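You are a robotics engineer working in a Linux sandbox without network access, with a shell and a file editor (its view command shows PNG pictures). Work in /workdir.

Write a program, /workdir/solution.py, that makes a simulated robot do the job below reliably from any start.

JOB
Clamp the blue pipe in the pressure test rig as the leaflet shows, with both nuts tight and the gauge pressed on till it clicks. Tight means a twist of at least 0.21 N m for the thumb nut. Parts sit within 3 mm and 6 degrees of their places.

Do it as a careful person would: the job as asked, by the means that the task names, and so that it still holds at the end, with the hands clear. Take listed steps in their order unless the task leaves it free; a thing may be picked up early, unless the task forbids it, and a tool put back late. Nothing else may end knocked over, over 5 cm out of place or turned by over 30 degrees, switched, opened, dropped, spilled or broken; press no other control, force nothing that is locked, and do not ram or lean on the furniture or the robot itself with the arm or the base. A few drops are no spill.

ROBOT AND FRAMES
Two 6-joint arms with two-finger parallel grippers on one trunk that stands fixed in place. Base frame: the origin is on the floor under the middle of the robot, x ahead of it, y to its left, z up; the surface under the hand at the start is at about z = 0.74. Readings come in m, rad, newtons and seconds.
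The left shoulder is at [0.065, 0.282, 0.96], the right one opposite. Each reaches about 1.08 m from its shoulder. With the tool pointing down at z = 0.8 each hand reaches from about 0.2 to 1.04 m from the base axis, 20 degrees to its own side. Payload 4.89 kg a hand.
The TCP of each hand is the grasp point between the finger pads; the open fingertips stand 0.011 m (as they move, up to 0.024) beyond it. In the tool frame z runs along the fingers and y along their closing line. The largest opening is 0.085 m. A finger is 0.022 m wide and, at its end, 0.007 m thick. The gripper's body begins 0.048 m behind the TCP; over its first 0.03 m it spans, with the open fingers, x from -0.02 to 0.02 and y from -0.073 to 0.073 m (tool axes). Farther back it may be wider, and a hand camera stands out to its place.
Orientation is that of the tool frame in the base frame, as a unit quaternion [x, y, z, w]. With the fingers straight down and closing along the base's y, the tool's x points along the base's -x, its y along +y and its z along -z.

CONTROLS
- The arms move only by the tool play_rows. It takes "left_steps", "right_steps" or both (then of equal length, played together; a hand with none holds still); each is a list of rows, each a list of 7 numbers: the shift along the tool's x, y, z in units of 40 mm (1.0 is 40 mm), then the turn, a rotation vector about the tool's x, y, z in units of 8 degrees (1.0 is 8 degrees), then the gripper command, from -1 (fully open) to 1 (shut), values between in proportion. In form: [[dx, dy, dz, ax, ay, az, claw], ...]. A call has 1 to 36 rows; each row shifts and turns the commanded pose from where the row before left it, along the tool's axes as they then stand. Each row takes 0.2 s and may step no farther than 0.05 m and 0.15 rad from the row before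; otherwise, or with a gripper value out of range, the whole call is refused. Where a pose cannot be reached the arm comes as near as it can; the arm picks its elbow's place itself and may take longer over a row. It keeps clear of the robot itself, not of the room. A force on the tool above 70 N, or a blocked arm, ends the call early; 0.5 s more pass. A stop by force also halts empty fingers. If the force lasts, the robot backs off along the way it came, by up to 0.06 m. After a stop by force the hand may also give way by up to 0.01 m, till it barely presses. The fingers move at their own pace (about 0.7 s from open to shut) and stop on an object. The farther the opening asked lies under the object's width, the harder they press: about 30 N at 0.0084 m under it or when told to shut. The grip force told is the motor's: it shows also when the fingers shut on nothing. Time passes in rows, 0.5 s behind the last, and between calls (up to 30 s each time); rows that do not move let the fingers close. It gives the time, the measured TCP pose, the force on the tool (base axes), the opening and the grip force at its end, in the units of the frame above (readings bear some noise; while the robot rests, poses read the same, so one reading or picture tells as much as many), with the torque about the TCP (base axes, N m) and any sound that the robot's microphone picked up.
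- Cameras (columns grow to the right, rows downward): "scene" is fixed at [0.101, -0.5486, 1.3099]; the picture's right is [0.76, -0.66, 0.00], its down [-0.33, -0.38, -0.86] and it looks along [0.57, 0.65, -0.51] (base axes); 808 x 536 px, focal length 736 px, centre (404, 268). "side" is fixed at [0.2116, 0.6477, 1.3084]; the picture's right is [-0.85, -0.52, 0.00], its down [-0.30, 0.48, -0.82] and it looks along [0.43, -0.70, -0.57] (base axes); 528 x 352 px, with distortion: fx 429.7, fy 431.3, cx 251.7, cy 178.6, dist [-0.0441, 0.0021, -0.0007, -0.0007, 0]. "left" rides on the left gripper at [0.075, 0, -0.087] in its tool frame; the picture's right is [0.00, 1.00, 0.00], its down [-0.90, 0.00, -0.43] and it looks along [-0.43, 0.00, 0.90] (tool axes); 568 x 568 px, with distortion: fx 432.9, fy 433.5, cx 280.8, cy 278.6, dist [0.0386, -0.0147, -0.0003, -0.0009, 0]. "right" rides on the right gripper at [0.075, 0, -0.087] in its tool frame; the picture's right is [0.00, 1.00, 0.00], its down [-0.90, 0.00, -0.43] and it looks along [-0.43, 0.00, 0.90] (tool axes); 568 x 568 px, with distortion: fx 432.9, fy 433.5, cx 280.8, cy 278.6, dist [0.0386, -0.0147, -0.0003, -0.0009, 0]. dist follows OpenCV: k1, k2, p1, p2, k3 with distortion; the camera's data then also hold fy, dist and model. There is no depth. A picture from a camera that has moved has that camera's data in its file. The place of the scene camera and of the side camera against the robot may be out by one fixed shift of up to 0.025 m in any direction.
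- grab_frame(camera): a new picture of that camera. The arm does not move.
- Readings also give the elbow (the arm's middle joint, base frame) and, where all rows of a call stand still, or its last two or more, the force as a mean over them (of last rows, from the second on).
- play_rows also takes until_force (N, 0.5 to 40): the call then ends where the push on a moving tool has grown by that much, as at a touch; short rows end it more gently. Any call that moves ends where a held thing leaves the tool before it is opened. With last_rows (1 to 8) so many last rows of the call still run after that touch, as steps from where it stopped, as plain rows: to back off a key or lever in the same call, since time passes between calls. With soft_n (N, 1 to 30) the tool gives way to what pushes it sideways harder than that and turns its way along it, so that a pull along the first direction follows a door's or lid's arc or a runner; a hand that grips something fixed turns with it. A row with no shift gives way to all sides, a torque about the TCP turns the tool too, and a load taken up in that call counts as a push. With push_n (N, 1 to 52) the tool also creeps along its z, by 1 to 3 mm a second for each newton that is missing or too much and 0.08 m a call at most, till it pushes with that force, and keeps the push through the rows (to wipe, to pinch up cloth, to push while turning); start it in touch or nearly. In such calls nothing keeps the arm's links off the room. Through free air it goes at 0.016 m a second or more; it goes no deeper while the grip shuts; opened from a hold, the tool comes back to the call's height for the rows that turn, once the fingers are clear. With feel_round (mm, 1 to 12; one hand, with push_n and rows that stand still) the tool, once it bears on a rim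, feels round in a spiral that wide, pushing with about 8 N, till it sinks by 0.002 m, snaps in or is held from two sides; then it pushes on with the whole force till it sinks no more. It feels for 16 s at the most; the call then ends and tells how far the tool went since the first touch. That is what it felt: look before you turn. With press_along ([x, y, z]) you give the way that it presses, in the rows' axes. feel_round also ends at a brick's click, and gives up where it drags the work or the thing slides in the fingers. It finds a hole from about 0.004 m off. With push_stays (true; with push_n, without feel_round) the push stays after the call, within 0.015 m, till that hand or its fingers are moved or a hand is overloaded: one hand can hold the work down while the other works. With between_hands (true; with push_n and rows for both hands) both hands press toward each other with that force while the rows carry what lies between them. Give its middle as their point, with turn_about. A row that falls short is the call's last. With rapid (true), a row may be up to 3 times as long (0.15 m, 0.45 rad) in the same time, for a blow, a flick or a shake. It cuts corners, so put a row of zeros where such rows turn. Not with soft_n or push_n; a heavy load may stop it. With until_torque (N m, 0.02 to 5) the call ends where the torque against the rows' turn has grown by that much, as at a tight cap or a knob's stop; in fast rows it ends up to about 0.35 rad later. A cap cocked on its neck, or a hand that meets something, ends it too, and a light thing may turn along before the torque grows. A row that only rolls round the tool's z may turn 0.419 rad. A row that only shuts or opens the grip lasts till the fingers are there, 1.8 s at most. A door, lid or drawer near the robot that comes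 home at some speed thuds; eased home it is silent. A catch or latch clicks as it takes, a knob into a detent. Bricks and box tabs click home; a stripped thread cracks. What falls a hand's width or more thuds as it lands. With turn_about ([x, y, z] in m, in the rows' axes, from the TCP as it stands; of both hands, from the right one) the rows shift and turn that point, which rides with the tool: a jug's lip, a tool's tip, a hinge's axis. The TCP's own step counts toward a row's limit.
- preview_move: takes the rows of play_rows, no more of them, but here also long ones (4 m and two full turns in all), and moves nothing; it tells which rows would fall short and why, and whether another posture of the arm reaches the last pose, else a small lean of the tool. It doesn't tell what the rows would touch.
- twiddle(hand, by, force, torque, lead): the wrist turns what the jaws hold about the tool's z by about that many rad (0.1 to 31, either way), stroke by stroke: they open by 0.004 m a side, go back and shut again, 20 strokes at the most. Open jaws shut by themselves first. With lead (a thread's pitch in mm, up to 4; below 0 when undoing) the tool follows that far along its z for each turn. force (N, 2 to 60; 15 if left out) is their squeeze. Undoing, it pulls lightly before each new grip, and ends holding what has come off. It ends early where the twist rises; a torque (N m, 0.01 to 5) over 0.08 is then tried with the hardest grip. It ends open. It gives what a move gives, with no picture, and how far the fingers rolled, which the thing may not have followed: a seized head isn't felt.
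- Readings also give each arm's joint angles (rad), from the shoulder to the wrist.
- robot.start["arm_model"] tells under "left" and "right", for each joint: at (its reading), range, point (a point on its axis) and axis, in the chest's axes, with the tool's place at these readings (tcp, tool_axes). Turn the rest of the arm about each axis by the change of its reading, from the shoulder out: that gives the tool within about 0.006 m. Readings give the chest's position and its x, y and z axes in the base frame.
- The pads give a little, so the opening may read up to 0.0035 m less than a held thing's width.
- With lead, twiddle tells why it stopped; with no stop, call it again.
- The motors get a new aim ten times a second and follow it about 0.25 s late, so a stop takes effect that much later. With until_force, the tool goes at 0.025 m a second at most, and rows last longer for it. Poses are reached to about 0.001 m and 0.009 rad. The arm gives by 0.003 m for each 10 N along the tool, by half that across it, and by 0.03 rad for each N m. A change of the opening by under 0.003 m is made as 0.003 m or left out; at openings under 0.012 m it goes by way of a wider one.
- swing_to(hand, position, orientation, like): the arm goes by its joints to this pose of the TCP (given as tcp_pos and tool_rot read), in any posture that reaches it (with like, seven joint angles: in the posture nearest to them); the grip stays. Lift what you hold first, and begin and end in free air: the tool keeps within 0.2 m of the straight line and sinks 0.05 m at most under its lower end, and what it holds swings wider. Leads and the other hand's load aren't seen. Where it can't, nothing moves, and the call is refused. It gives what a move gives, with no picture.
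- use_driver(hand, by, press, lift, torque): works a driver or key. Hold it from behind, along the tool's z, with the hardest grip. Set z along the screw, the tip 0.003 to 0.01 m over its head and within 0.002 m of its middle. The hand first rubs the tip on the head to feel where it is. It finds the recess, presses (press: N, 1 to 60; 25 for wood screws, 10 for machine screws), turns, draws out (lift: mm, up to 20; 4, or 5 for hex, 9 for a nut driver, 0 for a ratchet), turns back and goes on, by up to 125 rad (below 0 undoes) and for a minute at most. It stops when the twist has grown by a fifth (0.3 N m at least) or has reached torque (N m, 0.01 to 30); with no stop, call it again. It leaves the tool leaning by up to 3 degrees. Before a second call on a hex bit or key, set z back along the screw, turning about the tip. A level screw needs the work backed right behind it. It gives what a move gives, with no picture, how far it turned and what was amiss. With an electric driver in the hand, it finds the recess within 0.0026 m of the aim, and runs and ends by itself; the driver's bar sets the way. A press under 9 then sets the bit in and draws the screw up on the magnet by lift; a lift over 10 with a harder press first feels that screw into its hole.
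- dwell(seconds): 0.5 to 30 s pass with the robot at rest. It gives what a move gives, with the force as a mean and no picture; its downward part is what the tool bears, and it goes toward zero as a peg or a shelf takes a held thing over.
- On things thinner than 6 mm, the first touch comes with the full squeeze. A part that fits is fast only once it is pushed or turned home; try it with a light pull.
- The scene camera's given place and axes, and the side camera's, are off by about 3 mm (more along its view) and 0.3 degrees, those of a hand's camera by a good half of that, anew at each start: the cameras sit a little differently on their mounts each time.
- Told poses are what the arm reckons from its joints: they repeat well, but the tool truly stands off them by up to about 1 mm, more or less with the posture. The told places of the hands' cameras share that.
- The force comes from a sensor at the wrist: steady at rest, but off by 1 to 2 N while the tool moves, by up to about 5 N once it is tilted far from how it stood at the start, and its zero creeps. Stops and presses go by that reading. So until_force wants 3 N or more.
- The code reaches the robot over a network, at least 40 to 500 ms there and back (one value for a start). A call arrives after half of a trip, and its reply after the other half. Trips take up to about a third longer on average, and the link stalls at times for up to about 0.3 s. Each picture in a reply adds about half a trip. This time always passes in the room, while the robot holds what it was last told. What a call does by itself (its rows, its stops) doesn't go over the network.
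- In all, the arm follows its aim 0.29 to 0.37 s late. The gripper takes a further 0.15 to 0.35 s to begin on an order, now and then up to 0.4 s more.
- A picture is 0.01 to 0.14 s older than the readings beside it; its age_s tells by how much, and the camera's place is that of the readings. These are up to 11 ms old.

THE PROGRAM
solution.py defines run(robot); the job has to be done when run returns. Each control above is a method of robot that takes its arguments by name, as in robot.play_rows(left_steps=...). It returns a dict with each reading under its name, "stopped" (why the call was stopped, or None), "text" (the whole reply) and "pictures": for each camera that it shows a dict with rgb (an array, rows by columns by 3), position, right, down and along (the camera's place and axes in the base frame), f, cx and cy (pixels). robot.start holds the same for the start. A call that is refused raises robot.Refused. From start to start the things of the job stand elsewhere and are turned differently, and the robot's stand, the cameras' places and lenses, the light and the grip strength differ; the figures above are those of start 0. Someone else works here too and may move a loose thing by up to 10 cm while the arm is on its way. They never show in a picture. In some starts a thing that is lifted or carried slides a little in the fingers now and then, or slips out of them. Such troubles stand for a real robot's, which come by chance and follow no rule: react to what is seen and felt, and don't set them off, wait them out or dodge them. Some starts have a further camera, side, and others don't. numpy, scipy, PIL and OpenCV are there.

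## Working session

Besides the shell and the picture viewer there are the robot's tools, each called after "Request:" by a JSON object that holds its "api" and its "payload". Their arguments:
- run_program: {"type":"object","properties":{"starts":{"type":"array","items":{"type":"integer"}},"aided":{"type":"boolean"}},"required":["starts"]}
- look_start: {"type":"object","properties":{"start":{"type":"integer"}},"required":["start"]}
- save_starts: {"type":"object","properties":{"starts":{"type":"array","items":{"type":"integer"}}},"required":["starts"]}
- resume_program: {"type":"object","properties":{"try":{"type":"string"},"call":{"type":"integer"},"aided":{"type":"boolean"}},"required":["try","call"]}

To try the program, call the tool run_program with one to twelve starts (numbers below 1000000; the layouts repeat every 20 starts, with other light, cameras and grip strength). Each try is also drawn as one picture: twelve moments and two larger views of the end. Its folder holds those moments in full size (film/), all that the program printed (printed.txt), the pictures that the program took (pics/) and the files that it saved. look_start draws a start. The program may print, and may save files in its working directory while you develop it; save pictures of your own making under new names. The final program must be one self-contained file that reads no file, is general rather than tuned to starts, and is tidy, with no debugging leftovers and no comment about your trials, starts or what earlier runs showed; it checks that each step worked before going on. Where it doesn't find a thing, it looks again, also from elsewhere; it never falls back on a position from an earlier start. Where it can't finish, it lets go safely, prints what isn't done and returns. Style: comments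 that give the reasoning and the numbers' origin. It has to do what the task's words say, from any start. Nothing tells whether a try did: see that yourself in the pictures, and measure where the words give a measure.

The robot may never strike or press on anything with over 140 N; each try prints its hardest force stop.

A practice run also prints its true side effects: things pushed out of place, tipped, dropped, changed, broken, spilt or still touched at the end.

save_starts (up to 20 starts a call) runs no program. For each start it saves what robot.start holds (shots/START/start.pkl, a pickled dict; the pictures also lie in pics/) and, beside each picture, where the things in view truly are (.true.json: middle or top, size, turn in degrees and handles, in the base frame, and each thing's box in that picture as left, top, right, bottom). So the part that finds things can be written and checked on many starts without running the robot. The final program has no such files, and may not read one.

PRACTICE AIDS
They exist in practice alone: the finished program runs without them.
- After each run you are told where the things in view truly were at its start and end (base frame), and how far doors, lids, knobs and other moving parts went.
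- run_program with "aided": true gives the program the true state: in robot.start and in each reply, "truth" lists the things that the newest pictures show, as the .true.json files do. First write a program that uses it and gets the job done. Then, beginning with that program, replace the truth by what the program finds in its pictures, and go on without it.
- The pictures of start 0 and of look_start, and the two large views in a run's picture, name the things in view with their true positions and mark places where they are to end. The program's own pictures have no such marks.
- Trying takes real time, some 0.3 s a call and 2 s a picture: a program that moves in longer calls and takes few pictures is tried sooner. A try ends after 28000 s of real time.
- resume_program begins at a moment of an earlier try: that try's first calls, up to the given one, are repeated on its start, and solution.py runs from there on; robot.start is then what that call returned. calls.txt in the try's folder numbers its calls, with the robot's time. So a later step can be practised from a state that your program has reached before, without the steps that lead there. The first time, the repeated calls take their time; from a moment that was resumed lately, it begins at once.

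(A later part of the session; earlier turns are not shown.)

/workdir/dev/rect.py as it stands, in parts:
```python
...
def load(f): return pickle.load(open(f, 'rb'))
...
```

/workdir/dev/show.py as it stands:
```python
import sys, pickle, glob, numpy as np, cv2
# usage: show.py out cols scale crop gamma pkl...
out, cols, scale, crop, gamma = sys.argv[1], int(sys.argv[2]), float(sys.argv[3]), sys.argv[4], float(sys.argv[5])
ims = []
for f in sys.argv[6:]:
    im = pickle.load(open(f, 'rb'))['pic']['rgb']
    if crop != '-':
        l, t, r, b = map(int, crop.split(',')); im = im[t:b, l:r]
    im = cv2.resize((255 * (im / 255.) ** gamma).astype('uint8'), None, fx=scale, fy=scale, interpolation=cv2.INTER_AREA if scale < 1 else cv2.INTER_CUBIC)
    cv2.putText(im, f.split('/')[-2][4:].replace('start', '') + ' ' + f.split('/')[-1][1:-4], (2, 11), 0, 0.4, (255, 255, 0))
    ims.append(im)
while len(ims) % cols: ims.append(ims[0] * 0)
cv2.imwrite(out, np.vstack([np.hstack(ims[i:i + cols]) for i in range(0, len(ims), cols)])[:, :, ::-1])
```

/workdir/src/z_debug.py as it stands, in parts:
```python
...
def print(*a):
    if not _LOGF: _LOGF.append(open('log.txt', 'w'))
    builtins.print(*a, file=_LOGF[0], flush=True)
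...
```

```bash
cd /workdir; cat > dev/tl.py <<'E'
import sys, pickle, glob, numpy as np
# timeline of one thing's truth through a run
run, name = sys.argv[1], sys.argv[2]
key = sys.argv[3] if len(sys.argv) > 3 else ''
for f in sorted(glob.glob(f'runs/{run}/s*.pkl')):
    if key not in f: continue
    d = pickle.load(open(f, 'rb'))
    for t in d['truth']:
        if name in t['name']: print(f.split('/')[-1][:-4], d['last']['t'], d['frame'][:3, 3].round(3), t['centre'], t['tilt'], t['foot_top_z'], d['last'][d['side'] + '_grip_width'])
E
for s in 0 1 2 3 4 5 6 7 8 9 10 11; do echo "== $s"; grep -E "MOVED|thud|FELT|stopped.*pick|pick.*stopped" runs/015_start$s/log.txt | grep -v "MOVED ring.*0.76\]\|MOVED ring.*0.763\]" | cut -c1-170 | head -6; done; python3 dev/tl.py 015_start0 gauge gauge | grep -v "0.751\]"; python3 dev/tl.py 015_start1 "pressure" gauge
```

```text
== 0
== 1
   MOVED gauge [ 0.718 -0.236  0.74 ] -> [0.719, -0.333, 0.768] 92 [0.734, 0.801]
== 2
== 3
   MOVED ring [ 0.627 -0.068  0.787] -> [0.626, -0.071, 0.781] 28 [0.763, 0.799]
   MOVED plug [0.712 0.356 0.74 ] -> [0.765, 0.39, 0.766] 0 [0.74, 0.793]
   MOVED plug [0.765 0.39  0.74 ] -> [0.778, 0.398, 0.766] 0 [0.74, 0.793]
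== 4
   MOVED nut 1 [ 0.545 -0.097  0.74 ] -> [0.544, -0.099, 0.748] 0 [0.74, 0.755]
   MOVED nut 2 [ 0.764 -0.408  0.74 ] -> [0.705, -0.482, 0.747] 0 [0.74, 0.755]
== 5
== 6
  FELT left over the seat bar -0.6
   MOVED bar [ 0.493 -0.361  0.9  ] -> [0.492, -0.359, 0.894] 0 [0.888, 0.9]
== 7
   MOVED ring [0.405 0.062 0.748] -> [0.403, 0.058, 0.781] 45 [0.751, 0.811]
== 8
        50.2 l move<travel<put_on [0.6723 0.1992 0.9712] yaw -49 tilt 0.3 F [0.2, 0.4, 0.4] Tz 0.02 w 0.0 26.8 heard: thud stopped in row 6 (left hand): the held thing le
== 9
  FELT left over the seat bar -0.1
   MOVED gauge [ 0.71 -0.45  0.74] -> [0.71, -0.448, 0.765] 0 [0.74, 0.79]
== 10
== 11
   MOVED plug [0.564 0.126 0.74 ] -> [0.614, 0.081, 0.766] 0 [0.74, 0.793]
s069_high_gauge 277.9 [ 0.77  -0.224  0.979] [0.768, -0.223, 0.765] 0 [0.74, 0.79] 0.0752
s070_low_gauge 279.7 [ 0.769 -0.224  0.838] [0.768, -0.223, 0.765] 0 [0.74, 0.79] 0.0752
s071_round_gauge 283.3 [ 0.77  -0.224  0.788] [0.768, -0.223, 0.765] 0 [0.74, 0.79] 0.0752
s072_shut_gauge 285.7 [ 0.77  -0.224  0.788] [0.768, -0.224, 0.765] 0 [0.74, 0.79] 0.05
s073_lifted_gauge 287.5 [ 0.769 -0.224  0.9  ] [0.831, -0.293, 0.765] 179 [0.74, 0.791] 0.028
s069_high_gauge 274.8 [ 0.718 -0.236  0.98 ] [0.718, -0.236, 0.765] 0 [0.74, 0.79] 0.0748
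s070_low_gauge 276.6 [ 0.718 -0.236  0.84 ] [0.719, -0.333, 0.768] 92 [0.734, 0.801] 0.0748
```

```bash
cd /workdir; for s in 0 5 7 8 11; do echo "== $s"; grep -B5 -A1 DROPPED runs/015_start$s/log.txt | grep -v "picture" | cut -c1-330; done; grep -B5 -A1 DROPPED runs/014_start0/log.txt | grep -v "picture" | cut -c1-330 | grep lifted -B1
```

```text
== 0
       285.7 r grip<pick<run [ 0.7696 -0.2238  0.7883] yaw 5 tilt 0.1 F [-0.8, -1.1, 4.1] Tz 0.0 w 0.05 29.4
       287.5 r move<put_on<run [ 0.7694 -0.224   0.9003] yaw 5 tilt 0.3 F [-0.4, -0.3, 0.9] Tz -0.01 w 0.028 2.0 stopped in row 5 (right hand): the held thing left the tool; the commanded pose is now the measured one
   HELD gauge lifted change [  55.4  -73.2 -111.7] tilt 179 w 0.028
DROPPED gauge lifted
       289.5 r grip<run<run [ 0.7695 -0.224   0.9006] yaw 5 tilt 0.3 F [-0.4, -0.1, 0.7] Tz -0.01 w 0.0852 0.0
== 5
       176.8 l grip<pick<run [ 0.4674 -0.0332  0.7657] yaw -10 tilt 0.1 F [-0.8, 0.2, 1.1] Tz 0.01 w 0.036 33.0
       178.6 l move<put_on<run [ 0.4673 -0.0328  0.867 ] yaw -10 tilt 0.1 F [-0.4, -0.1, 0.1] Tz -0.02 w 0.0 23.2 stopped in row 5 (left hand): the held thing left the tool; the commanded pose is now the measured one
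   HELD bar lifted change [  -0.     2.9 -101. ] tilt 0 w 0.0
DROPPED bar lifted
       180.9 l grip<run<run [ 0.4675 -0.0329  0.8669] yaw -10 tilt 0.1 F [0.0, 0.2, -0.2] Tz -0.01 w 0.0849 0.1
== 7
   HELD ring lifted change [ 0.1 -0.1 -1.7] tilt 0 w 0.0412
        52.2 l move<travel<put_on [0.401  0.049  0.9702] yaw -24 tilt 0.1 F [-0.4, 0.1, -0.3] Tz 0.0 w 0.0404 0.1
   HELD ring over change [  -2.    13.4 -198.2] tilt 53 w 0.0404
DROPPED ring over
        54.1 l grip<run<run [0.401  0.0492 0.9702] yaw -24 tilt 0.3 F [-0.1, 0.3, -0.5] Tz -0.01 w 0.0852 0.2
== 8
   HELD ring lifted change [ 0.1 -0.8 -0.7] tilt 0 w 0.0089
        50.2 l move<travel<put_on [0.6723 0.1992 0.9712] yaw -49 tilt 0.3 F [0.2, 0.4, 0.4] Tz 0.02 w 0.0 26.8 heard: thud stopped in row 6 (left hand): the held thing left the tool; the commanded pose is now the measured one
   HELD ring over change [  27.5  -50.4 -206.5] tilt 38 w 0.0
DROPPED ring over
        52.3 l grip<run<run [0.6723 0.199  0.9714] yaw -49 tilt 0.3 F [0.4, 0.4, 0.1] Tz 0.01 w 0.0853 0.1
== 11
       163.4 l grip<pick<run [0.5624 0.1268 0.7938] yaw -17 tilt 0.0 F [0.2, -0.6, 0.9] Tz -0.03 w 0.0096 39.1
       165.8 l move<put_on<run [0.5626 0.1267 0.932 ] yaw -17 tilt 0.1 F [0.7, -1.0, 0.3] Tz -0.02 w 0.0 26.9 stopped in row 6 (left hand): the held thing left the tool; the commanded pose is now the measured one
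   HELD plug lifted change [   0.5   -0.3 -138.5] tilt 0 w 0.0
DROPPED plug lifted
       168.4 l grip<run<run [0.5627 0.1266 0.9321] yaw -17 tilt 0.0 F [0.8, -0.8, 0.3] Tz -0.03 w 0.0852 0.0
        51.5 l move<put_on<run [0.4848 0.2631 0.9647] yaw -3 tilt 0.2 F [0.4, 0.3, 0.0] Tz -0.03 w 0.0472 0.1
   HELD ring lifted change [  -0.7  -10.7 -200.2] tilt 0 w 0.0472
--
        89.9 l move<put_on<run [0.4826 0.2515 0.9646] yaw -4 tilt 0.4 F [-0.1, 0.9, 0.3] Tz -0.01 w 0.0472 0.0 heard: thud
   HELD ring lifted change [  -9.7   48.  -200.3] tilt 180 w 0.0472
```

```bash
cd /workdir; ls runs/015_start{7,8}/s* | tail -0; python3 dev/show.py tmp/a.png 4 0.62 - 0.75 runs/015_start0/s073* runs/015_start0/s074* runs/015_start1/s070* runs/015_start7/s014* runs/015_start7/s015* runs/015_start8/s015* runs/015_start3/*let_ring* runs/015_start4/*let_ring* $(ls runs/015_start3/*pressed_ring* | tail -1) runs/015_start5/*let_ring* runs/015_start11/*near_pipe*  runs/015_start5/*over_gauge*
```

```text
(no output)
```

View /workdir/tmp/a.png

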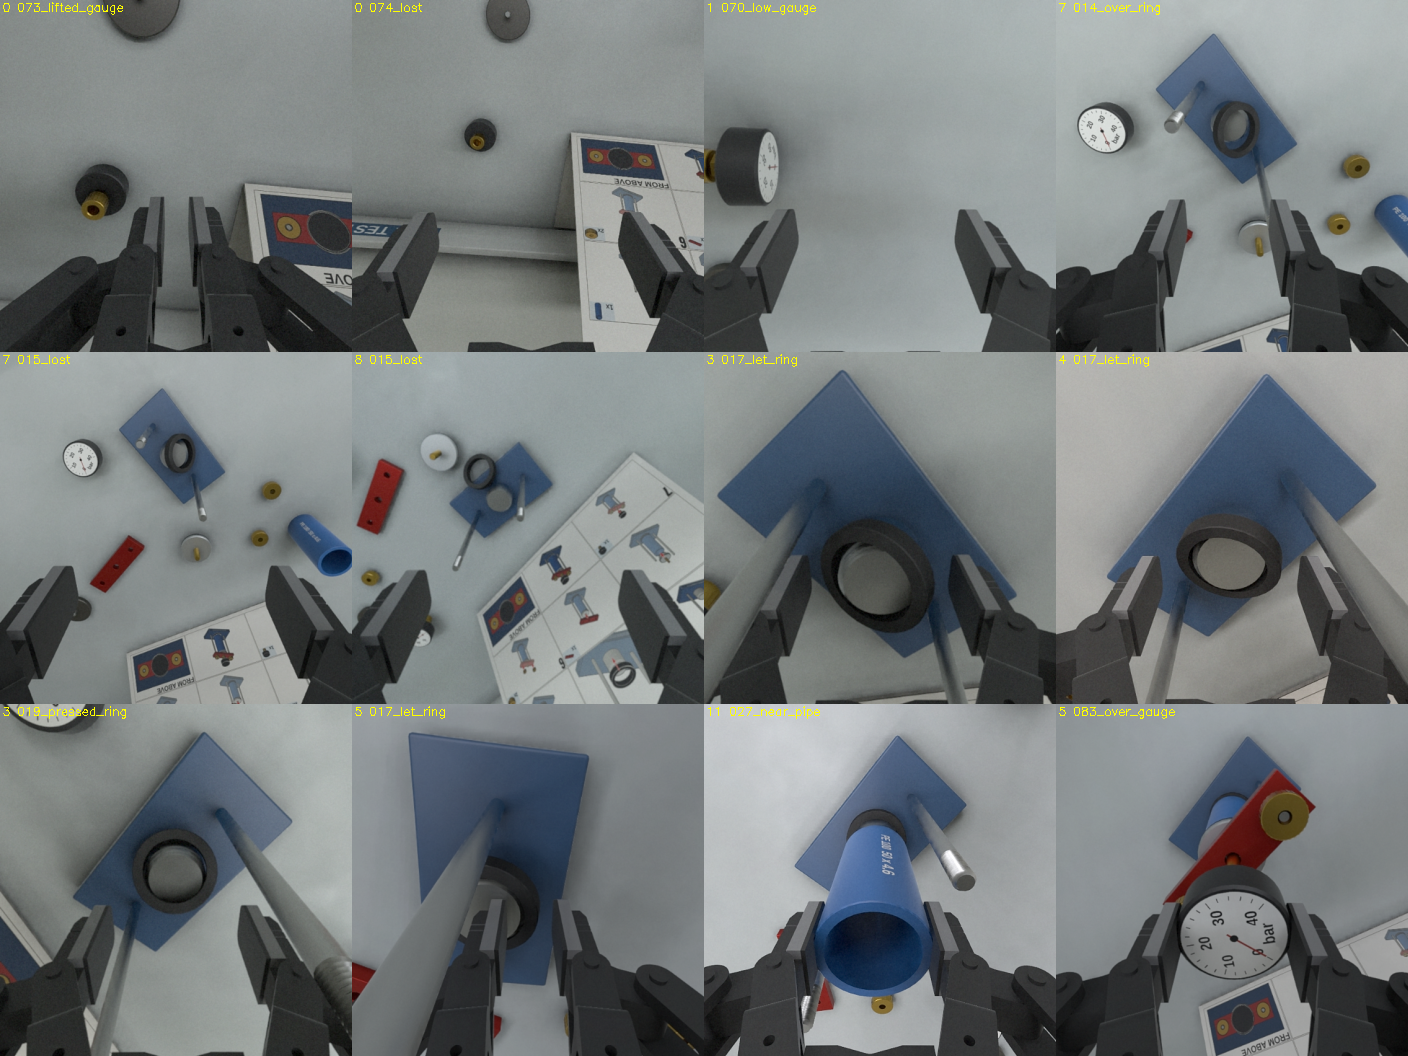

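```bash
cd /workdir; grep -A13 "ring let go" runs/015_start3/log.txt | grep -v picture | cut -c1-190 | sed 's/stopped in row/STOP/; s/(left hand).*//'; echo; python3 - <<'E'
import re,glob,numpy as np
E={0:[],2:[],4:[]}; A=[]
for f in glob.glob('runs/015_start*/log.txt'):
    for l in open(f):
        m=re.match(r'\s+settle (\d) \[(.*?)\] \[(.*?)\]',l)
        if m: E[int(m[1])].append(list(map(float,m[2].split()))+list(map(float,m[3].split())))
for k,v in E.items(): print(k,len(v),np.std(v,0).round(2),np.mean(v,0).round(2),np.abs(v).max(0))
E
grep -h "left over the seat" runs/015_start*/log.txt | awk '{k=$5; if($1=="FELT")next; if(k=="nut"){v=$7}else{v=$6}; a[k]=a[k]" "v} END{for(k in a)print k,a[k]}'; grep -h "sounds" runs/015_start*/log.txt; for s in 2 3 5 6 9; do grep -B3 "sounds" runs/015_start$s/log.txt | grep snap | cut -c1-150; done; grep -h "grip<pick" runs/015_start*/log.txt | awk '{print $(NF-1), $NF}' | grep "^0.027\|^0.028" | tr '\n' ';'
```

```text
ring let go [(28, [0.763, 0.799])]
        74.0 l move<put_on<run [ 0.6269 -0.0667  0.825 ] yaw -15 tilt 0.4 F [0.0, 0.0, -0.1] Tz -0.01 w 0.066 0.0
        75.9 l grip<put_on<run [ 0.627  -0.0667  0.8252] yaw -15 tilt 0.4 F [0.1, -0.2, -0.1] Tz 0.0 w 0.0439 0.1
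        78.5 l move<put_on<run [ 0.6274 -0.0664  0.8047] yaw -15 tilt 0.4 F [0.3, 0.7, -0.5] Tz -0.01 w 0.0439 0.3 STOP 10 
  fingertips over the plate 24.5
        79.8 l move<put_on<run [ 0.6276 -0.0667  0.8508] yaw -15 tilt 0.1 F [0.0, 0.0, 0.5] Tz -0.01 w 0.0439 0.1
        81.2 l grip<put_on<run [ 0.6277 -0.0667  0.8507] yaw -15 tilt 0.1 F [-0.1, -0.1, 0.4] Tz -0.02 w 0.0601 0.1
ring pressed [(29, [0.763, 0.8])]
        83.0 l move<travel<put_on [ 0.6272 -0.0672  0.9661] yaw -15 tilt 0.1 F [-0.6, -0.1, -0.5] Tz -0.02 w 0.0601 0.1
        85.8 l move<travel<put_on [ 0.6273 -0.0672  0.966 ] yaw 65 tilt 0.1 F [0.0, 0.0, 0.1] Tz 0.0 w 0.0601 0.0
        87.5 l move<travel<put_on [ 0.6278 -0.0675  0.826 ] yaw 65 tilt 0.1 F [0.0, 0.5, 0.7] Tz -0.01 w 0.0601 0.0
        88.9 l grip<put_on<run [ 0.6276 -0.0675  0.8258] yaw 65 tilt 0.1 F [-0.1, 0.3, 0.9] Tz 0.0 w 0.0439 0.0
        91.2 l move<put_on<run [ 0.627  -0.0671  0.8125] yaw 65 tilt 0.2 F [-1.9, 1.1, 2.2] Tz 0.01 w 0.0446 1.2 STOP 8 

0 150 [0.32 0.36 0.77 0.17 0.14 0.17] [ 0.03 -0.04  0.05 -0.   -0.03  0.15] [0.9 1.2 3.5 0.5 0.4 0.6]
2 150 [0.31 0.36 0.69 0.17 0.14 0.17] [ 0.04  0.   -0.   -0.   -0.02  0.15] [0.9 1.2 2.9 0.5 0.3 0.6]
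4 150 [0.53 0.38 0.85 0.16 0.14 0.17] [-0.02  0.   -0.05 -0.01 -0.02  0.15] [3.4 1.  4.4 0.5 0.3 0.6]
gauge  -0.5 -0.6 0.2 -0.6 -0.7 -0.6 -0.1 -0.6
pipe  -0.2 -0.6 -0.6 -0.2 0.3 24.9 -0.2 1.5 0.7 0.2 -0.1
nut  0.8 -0.1 0.8 0.1 0.2 0.5 0.1 0.3 1.0 -0.3 0.1 0.8 0.9 -0.1 0.3 0.2 0.6 0.8 -0.3 0.9
ring  -0.4 -1.1 0.5 -0.3 0.0 -0.7 -0.4 0.0 -0.5 -0.5
plug  -0.4 0.2 -0.3 -0.5 -0.2 -0.6 0.3 0.1 0.7 0.7
bar  -0.4 -0.8 11.9 0.0 0.2 -0.3 -0.6 0.6 0.3 11.4 11.4 11.5 12.2 12.1 12.0
  sounds ['heard: snap']
  sounds ['heard: snap']
  sounds ['heard: snap']
  sounds ['heard: snap']
  sounds ['heard: snap']
  sounds ['heard: snap']
  sounds ['heard: snap']
  sounds ['heard: snap']
       325.9 l move<put_on<run [ 0.3568 -0.0517  0.973 ] yaw -71 tilt 0.1 F [-1.6, 2.7, 19.5] Tz 0.0 w 0.0368 3.0 heard: snap
  sounds ['heard: snap']
       369.3 r move<put_on<run [ 0.6277 -0.0665  0.9728] yaw -15 tilt 0.3 F [-1.8, -1.0, 18.5] Tz 0.0 w 0.037 2.4 heard: snap
  sounds ['heard: snap']
       349.0 l move<put_on<run [0.489  0.0998 0.9728] yaw -36 tilt 0.4 F [-0.6, 0.7, 18.7] Tz 0.0 w 0.0372 2.3 heard: snap
  sounds ['heard: snap']
       448.3 r move<put_on<run [ 0.493  -0.3599  0.9728] yaw -36 tilt 0.2 F [-1.7, 0.1, 21.5] Tz 0.01 w 0.0372 3.6 heard: snap
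  sounds ['heard: snap']
       380.9 r move<put_on<run [ 0.4618 -0.1376  0.973 ] yaw -15 tilt 0.1 F [-0.7, 1.9, 13.3] Tz -0.03 w 0.0352 0.0 heard: snap
  sounds ['heard: snap']
0.0276 29.8;0.0272 30.1;0.028 42.5;0.028 43.0;0.0276 32.9;0.0273 33.1;0.0276 39.0;0.0272 38.7;0.0279 31.5;0.0272 31.9;0.0281 42.2;0.0281 41.7;0.0272 26.2;0.0272 26.4;0.0279 33.4;0.0279 32.8;0.0276 40.9;0.0272 41.0;0.0276 27.8;
```

```bash
cd /workdir; cat > dev/mount_check.py <<'E'
import pickle,glob,numpy as np
from scipy.spatial.transform import Rotation as R
for s in range(0,12,2):
  for side in ('left','right'):
    v=[]
    for f in sorted(glob.glob(f'runs/015_start{s}/s*.pkl'))[::2]:
        d=pickle.load(open(f,'rb'))
        if d['side']!=side: continue
        p=d['pic']; C=np.eye(4); C[:3,:3]=np.c_[p['right'],p['down'],p['along']]; C[:3,3]=p['position']
        M=np.linalg.inv(d['frame'])@C
        v.append(np.r_[M[:3,3]*1000, np.degrees(np.arctan2(M[0,2],-M[2,2])), np.degrees(M[0,0]), np.degrees(M[2,0])])
    if v: print(s,side,len(v),np.median(v,0).round(2),np.std(v,0).round(2))
print(M.round(4))
E
python3 dev/mount_check.py; python3 dev/show.py tmp/a.png 3 0.8 - 0.8 runs/015_start{2,5,10}/s002* runs/015_start{2,5,10}/s005*
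```

```text
0 left 33 [-7.443e+01 -2.000e-01  8.687e+01  2.556e+01  5.000e-02 -6.000e-02] [0.31 0.41 0.23 0.07 0.04 0.06]
0 right 8 [-7.435e+01  8.600e-01  8.691e+01  2.556e+01  8.000e-02 -3.000e-02] [0.49 0.72 0.18 0.08 0.03 0.08]
2 left 32 [-7.533e+01  6.500e-01  8.678e+01  2.550e+01  7.000e-02  2.000e-02] [0.47 0.41 0.2  0.06 0.04 0.04]
2 right 7 [-7.579e+01  8.800e-01  8.684e+01  2.555e+01  7.000e-02  0.000e+00] [0.22 0.26 0.21 0.05 0.04 0.04]
4 left 23 [-7.481e+01  3.700e-01  8.700e+01  2.551e+01  5.000e-02 -2.000e-02] [0.31 0.27 0.24 0.05 0.04 0.06]
4 right 17 [-7.541e+01  4.000e-01  8.720e+01  2.551e+01  6.000e-02  0.000e+00] [0.52 0.25 0.27 0.05 0.02 0.04]
6 left 2 [-7.559e+01  8.000e-02  8.687e+01  2.545e+01  5.000e-02  3.000e-02] [0.26 0.42 0.38 0.15 0.01 0.12]
6 right 38 [-7.516e+01 -7.200e-01  8.703e+01  2.548e+01  3.000e-02 -7.000e-02] [0.61 0.41 0.27 0.07 0.05 0.06]
8 left 9 [-7.565e+01 -5.000e-02  8.679e+01  2.549e+01  5.000e-02  4.000e-02] [0.32 0.57 0.56 0.11 0.07 0.05]
8 right 2 [-7.507e+01 -1.150e+00  8.680e+01  2.553e+01 -1.000e-02  3.000e-02] [0.   0.15 0.05 0.02 0.01 0.  ]
10 left 33 [-7.519e+01  5.000e-01  8.697e+01  2.549e+01  5.000e-02  1.000e-02] [0.43 0.38 0.28 0.08 0.05 0.07]
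10 right 7 [-7.663e+01  3.600e-01  8.665e+01  2.546e+01  6.000e-02 -3.000e-02] [0.17 0.28 0.29 0.06 0.05 0.05]
[[ 1.000e-03  9.031e-01  4.294e-01 -7.660e-02]
 [ 1.000e+00 -1.000e-03 -2.000e-04  6.000e-04]
 [ 3.000e-04  4.294e-01 -9.032e-01  8.660e-02]
 [ 0.000e+00  0.000e+00  0.000e+00  1.000e+00]]
```

View /workdir/tmp/a.png

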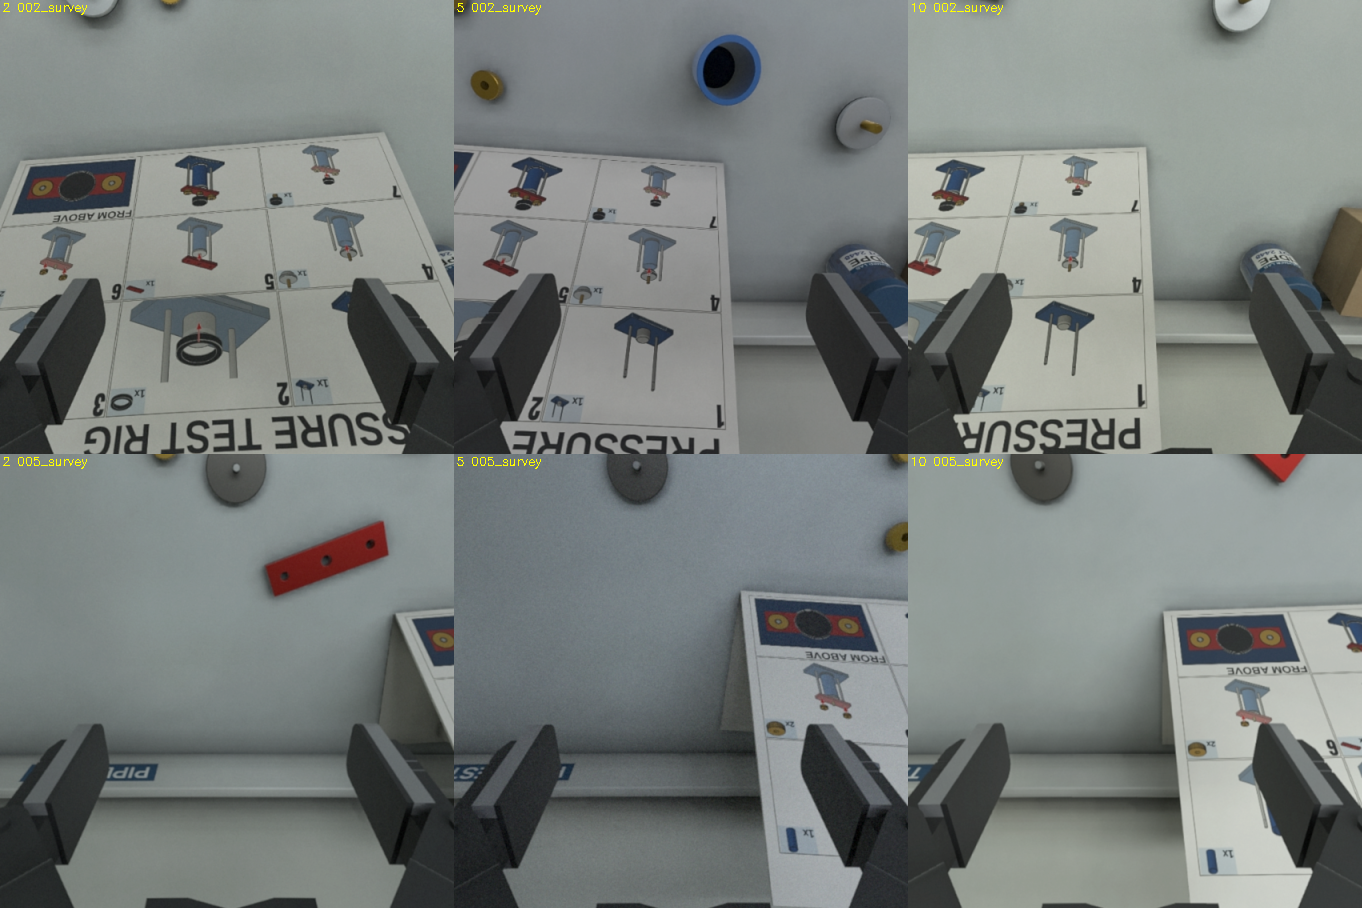

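```bash
cd /workdir; ls; wc -l src/* dev/*; cat src/a_geometry.py; cat src/d_hand.py
```

```text
dev
pics
runs
shots
solution.py
src
start0
tmp
   44 src/a_geometry.py
   23 src/b_models_min.py
  155 src/d_hand.py
  268 src/e_job_truth.py
   31 src/z_debug.py
   15 dev/e1.py
   23 dev/e10.py
   29 dev/e2.py
   35 dev/e3.py
   42 dev/e4.py
   20 dev/e5.py
   30 dev/e6.py
   18 dev/e7.py
   21 dev/e8.py
   41 dev/e9.py
   54 dev/lib0.py
   55 dev/lib1.py
   37 dev/mock.py
   17 dev/mont.py
   13 dev/mount_check.py
   28 dev/rect.py
   13 dev/show.py
    9 dev/tl.py
 1021 total
import cv2
import numpy as np
from scipy.spatial.transform import Rotation

MM = 0.001
TABLE = 0.74


def pose(at=(0, 0, 0), yaw=0.0, pitch=0.0):
    """A 4 x 4 pose: pitched about its y, then turned about the vertical."""
    out = np.eye(4)
    out[:3, :3] = Rotation.from_euler("ZY", [yaw, pitch]).as_matrix()
    out[:3, 3] = at
    return out


def shifted(frame, by):
    """The pose moved along the base's axes."""
    return pose(by) @ frame


def at_height(frame, z):
    return shifted(frame, (0, 0, z - frame[2, 3]))


def carry(frame, points):
    """Points given in a frame, as seen from outside it."""
    return points @ frame[:3, :3].T + frame[:3, 3]


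def yaw_of(frame):
    """Heading of a frame, read from its y axis, which pitching leaves level."""
    return np.arctan2(-frame[0, 1], frame[1, 1])


def wrap(angle, period=2 * np.pi):
    return (angle + period / 2) % period - period / 2


def apart(a, b):
    """Level distance between two poses."""
    return np.hypot(*(a[:2, 3] - b[:2, 3]))


# The hand's frame here is the tool frame stood upright: z up the fingers, x away from the camera.
UPRIGHT = np.diag([-1.0, 1.0, -1.0])
WIDEST = 0.085


def fingertip(opening):
    """How far the fingertips stand beyond the TCP; they swing on 57 mm links."""
    return 0.0246 - 0.057 * (1 - np.sqrt(1 - ((opening / 2 - 0.0055) / 0.057) ** 2))


def clearance(frame, opening, points):
    """Least distance between the hand, coming down along its fingers, and these points."""
    half = opening / 2 / MM
    tip = -fingertip(opening) / MM
    x, y, z = carry(np.linalg.inv(frame), points).T / MM
    gaps = []
    for back, front, side, under in [(-11, 11, half + 8, tip), (-14, 14, half + 15, tip + 22),
                                     (-20, 20, half + 24, 20), (-20, 20, 63 + half / 4, 40),
                                     (28, 53, 16, 83), (-98, -62, 13, 82), (-62, -30, 6, 95)]:
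        level = np.hypot(np.maximum(0, np.maximum(back - x, x - front)), np.maximum(0, abs(y) - side))
        gaps.append(np.hypot(level, np.maximum(0, under - z)))
    for radius, under in [(38, 85), (65, 195)]:
        gaps.append(np.hypot(np.maximum(0, np.hypot(x, y) - radius), np.maximum(0, under - z)))
    return np.min(gaps) * MM


class Hand:
    """One arm, driven in poses of the base frame."""

    def __init__(self, robot, side):
        self.robot, self.side = robot, side
        self.sign = 1 if side == "left" else -1
        model = robot.start["arm_model"][side]
        self.shoulder = np.array(robot.start["chest position"]) + model["point"][0]
        self.reply = robot.start
        self.aim = self.measured()
        self.opening = min(WIDEST, self.read("grip_width"))
        self.sounds = []

    def read(self, name):
        return self.reply[f"{self.side}_{name}"]

    def measured(self):
        frame = pose(self.read("tcp_pos"))
        frame[:3, :3] = Rotation.from_quat(self.read("tool_rot")).as_matrix() @ UPRIGHT
        return frame

    def _wrist(self, frame):
        """The wrist's centre, 0.242 m up the tool, from the shoulder."""
        return frame[:3, 3] + 0.242 * frame[:3, 2] - self.shoulder

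    def spare_reach(self, frame):
        """By the arm's model: 0.817 m of upper arm and forearm, then steps of 0.133 m aside and 0.1 m on."""
        x, y, z = self._wrist(frame)
        return 0.817 - np.hypot(np.sqrt(max(x * x + y * y - 0.133 ** 2, 0)) - 0.1, z)

    def heading(self, at):
        """Direction of the arm's plane when the hand is at this place: the wrist's neutral roll."""
        x, y = at[:2] - self.shoulder[:2]
        return np.arctan2(y, x) + self.sign * np.arcsin(min(1, 0.133 / np.hypot(x, y)))

    def roll(self, frame):
        """How far the wrist is rolled from neutral; its joint ends at 3.05 rad either way."""
        return wrap(yaw_of(frame) - self.heading(frame[:3, 3]))

    def within_reach(self, frame, spare=0.012):
        """The pose, drawn towards the shoulder as far as the arm needs."""
        while self.spare_reach(frame) < spare:
            inward = -self._wrist(frame) * (1, 1, 0)
            frame = shifted(frame, 0.004 * inward / np.linalg.norm(inward))
        return frame

    def path(self, goal, step):
        """Poses from the aim to the goal; the roll goes round by neutral, never by the joint's end."""
        ends = (self.aim, goal)
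        yaws = [self.heading(end[:3, 3]) + self.roll(end) for end in ends]
        first, last = (Rotation.from_matrix((pose(yaw=-yaw) @ end)[:3, :3]) for yaw, end in zip(yaws, ends))
        lean = (first.inv() * last).as_rotvec()
        way = goal[:3, 3] - self.aim[:3, 3]
        turn = abs(yaws[1] - yaws[0]) + np.linalg.norm(lean)
        count = max(1, int(np.ceil(max(np.linalg.norm(way) / step, turn / 0.14))))
        poses = []
        for share in np.linspace(0, 1, count + 1):
            frame = pose(self.aim[:3, 3] + share * way, yaws[0] + share * (yaws[1] - yaws[0]))
            frame[:3, :3] = frame[:3, :3] @ (first * Rotation.from_rotvec(share * lean)).as_matrix()
            poses.append(frame)
        return poses

    def _play(self, rows, **options):
        claw = float(np.clip(1 - 2 * self.opening / WIDEST, -1, 1))
        rows = [[float(value) for value in row] + [claw] for row in rows]
        self.take(self.robot.play_rows(**{f"{self.side}_steps": rows}, **options))

    def take(self, reply):
        self.reply = reply
        self.sounds += [line for line in reply["text"].split("\n") if line.startswith("heard")]
        LOG(self)

    def move(self, goal, step=0.04, rest=0, **options):
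        """Go straight to a pose, `step` m a row, with `rest` still rows after. Tells whether it got there."""
        poses = self.path(goal, step)
        rows = []
        for before, after in zip(poses, poses[1:]):
            change = np.linalg.inv(before) @ after
            turn = Rotation.from_matrix(change[:3, :3]).as_rotvec(degrees=True)
            rows.append([*(UPRIGHT @ change[:3, 3] / 0.04), *(UPRIGHT @ turn / 8)])
        rows += [[0] * 6] * rest
        for first in range(0, len(rows), 36):
            self._play(rows[first:first + 36], **options)
            if self.reply["stopped"] or "out of reach" in self.reply["text"]:
                self._note_stop(poses)
                return False
        self.aim = self.measured() if "push_n" in options else goal
        return True

    def _note_stop(self, poses):
        """After a touch the robot's aim stays on the line, as far as the tool got; else it is where the tool is."""
        now = self.measured()
        start, way = poses[0][:3, 3], poses[-1][:3, 3] - poses[0][:3, 3]
        if "on the row's line" in self.reply["text"] and np.allclose(poses[0][:3, :3], poses[-1][:3, :3], atol=0.002):
            now = shifted(poses[0], way * ((now[:3, 3] - start) @ way) / (way @ way))
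        self.aim = now

    def settle(self, goal):
        """Come down to a pose in free air closely. Joint friction leaves up to 1 mm; most of
        that is taken out on the last 4 mm down, in which the joints keep their way of turning."""
        for rise in (4, 2, 0):
            self.move(shifted(goal, (0, 0, rise * MM)), step=0.015)
            now = self.measured()
            error = now[:3, 3] - self.aim[:3, 3]
            print('   settle', rise, (error / MM).round(1), np.degrees(Rotation.from_matrix(now[:3, :3] @ self.aim[:3, :3].T).as_rotvec()).round(1))
            if rise and np.hypot(*error[:2]) > 0.4 * MM:
                self.aim = shifted(self.aim, 0.7 * error)

    def grip(self, opening):
        self.opening = opening
        self._play([[0] * 6])
        return self.read("grip_width")

    def force(self):
        """The force on the tool, as a mean over three still rows."""
        self._play([[0] * 6] * 3)
        return np.array(self.read("mean force"))

    def twiddle(self, **options):
        self.take(self.robot.twiddle(hand=self.side, **options))
        self.aim, self.opening = self.measured(), self.read("grip_width")
        return self.reply

    def picture(self, tag=''):
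        self.shot = self.robot.grab_frame(camera=self.side)
        SAVE(self, tag)
        return self.shot["pictures"][self.side]
```

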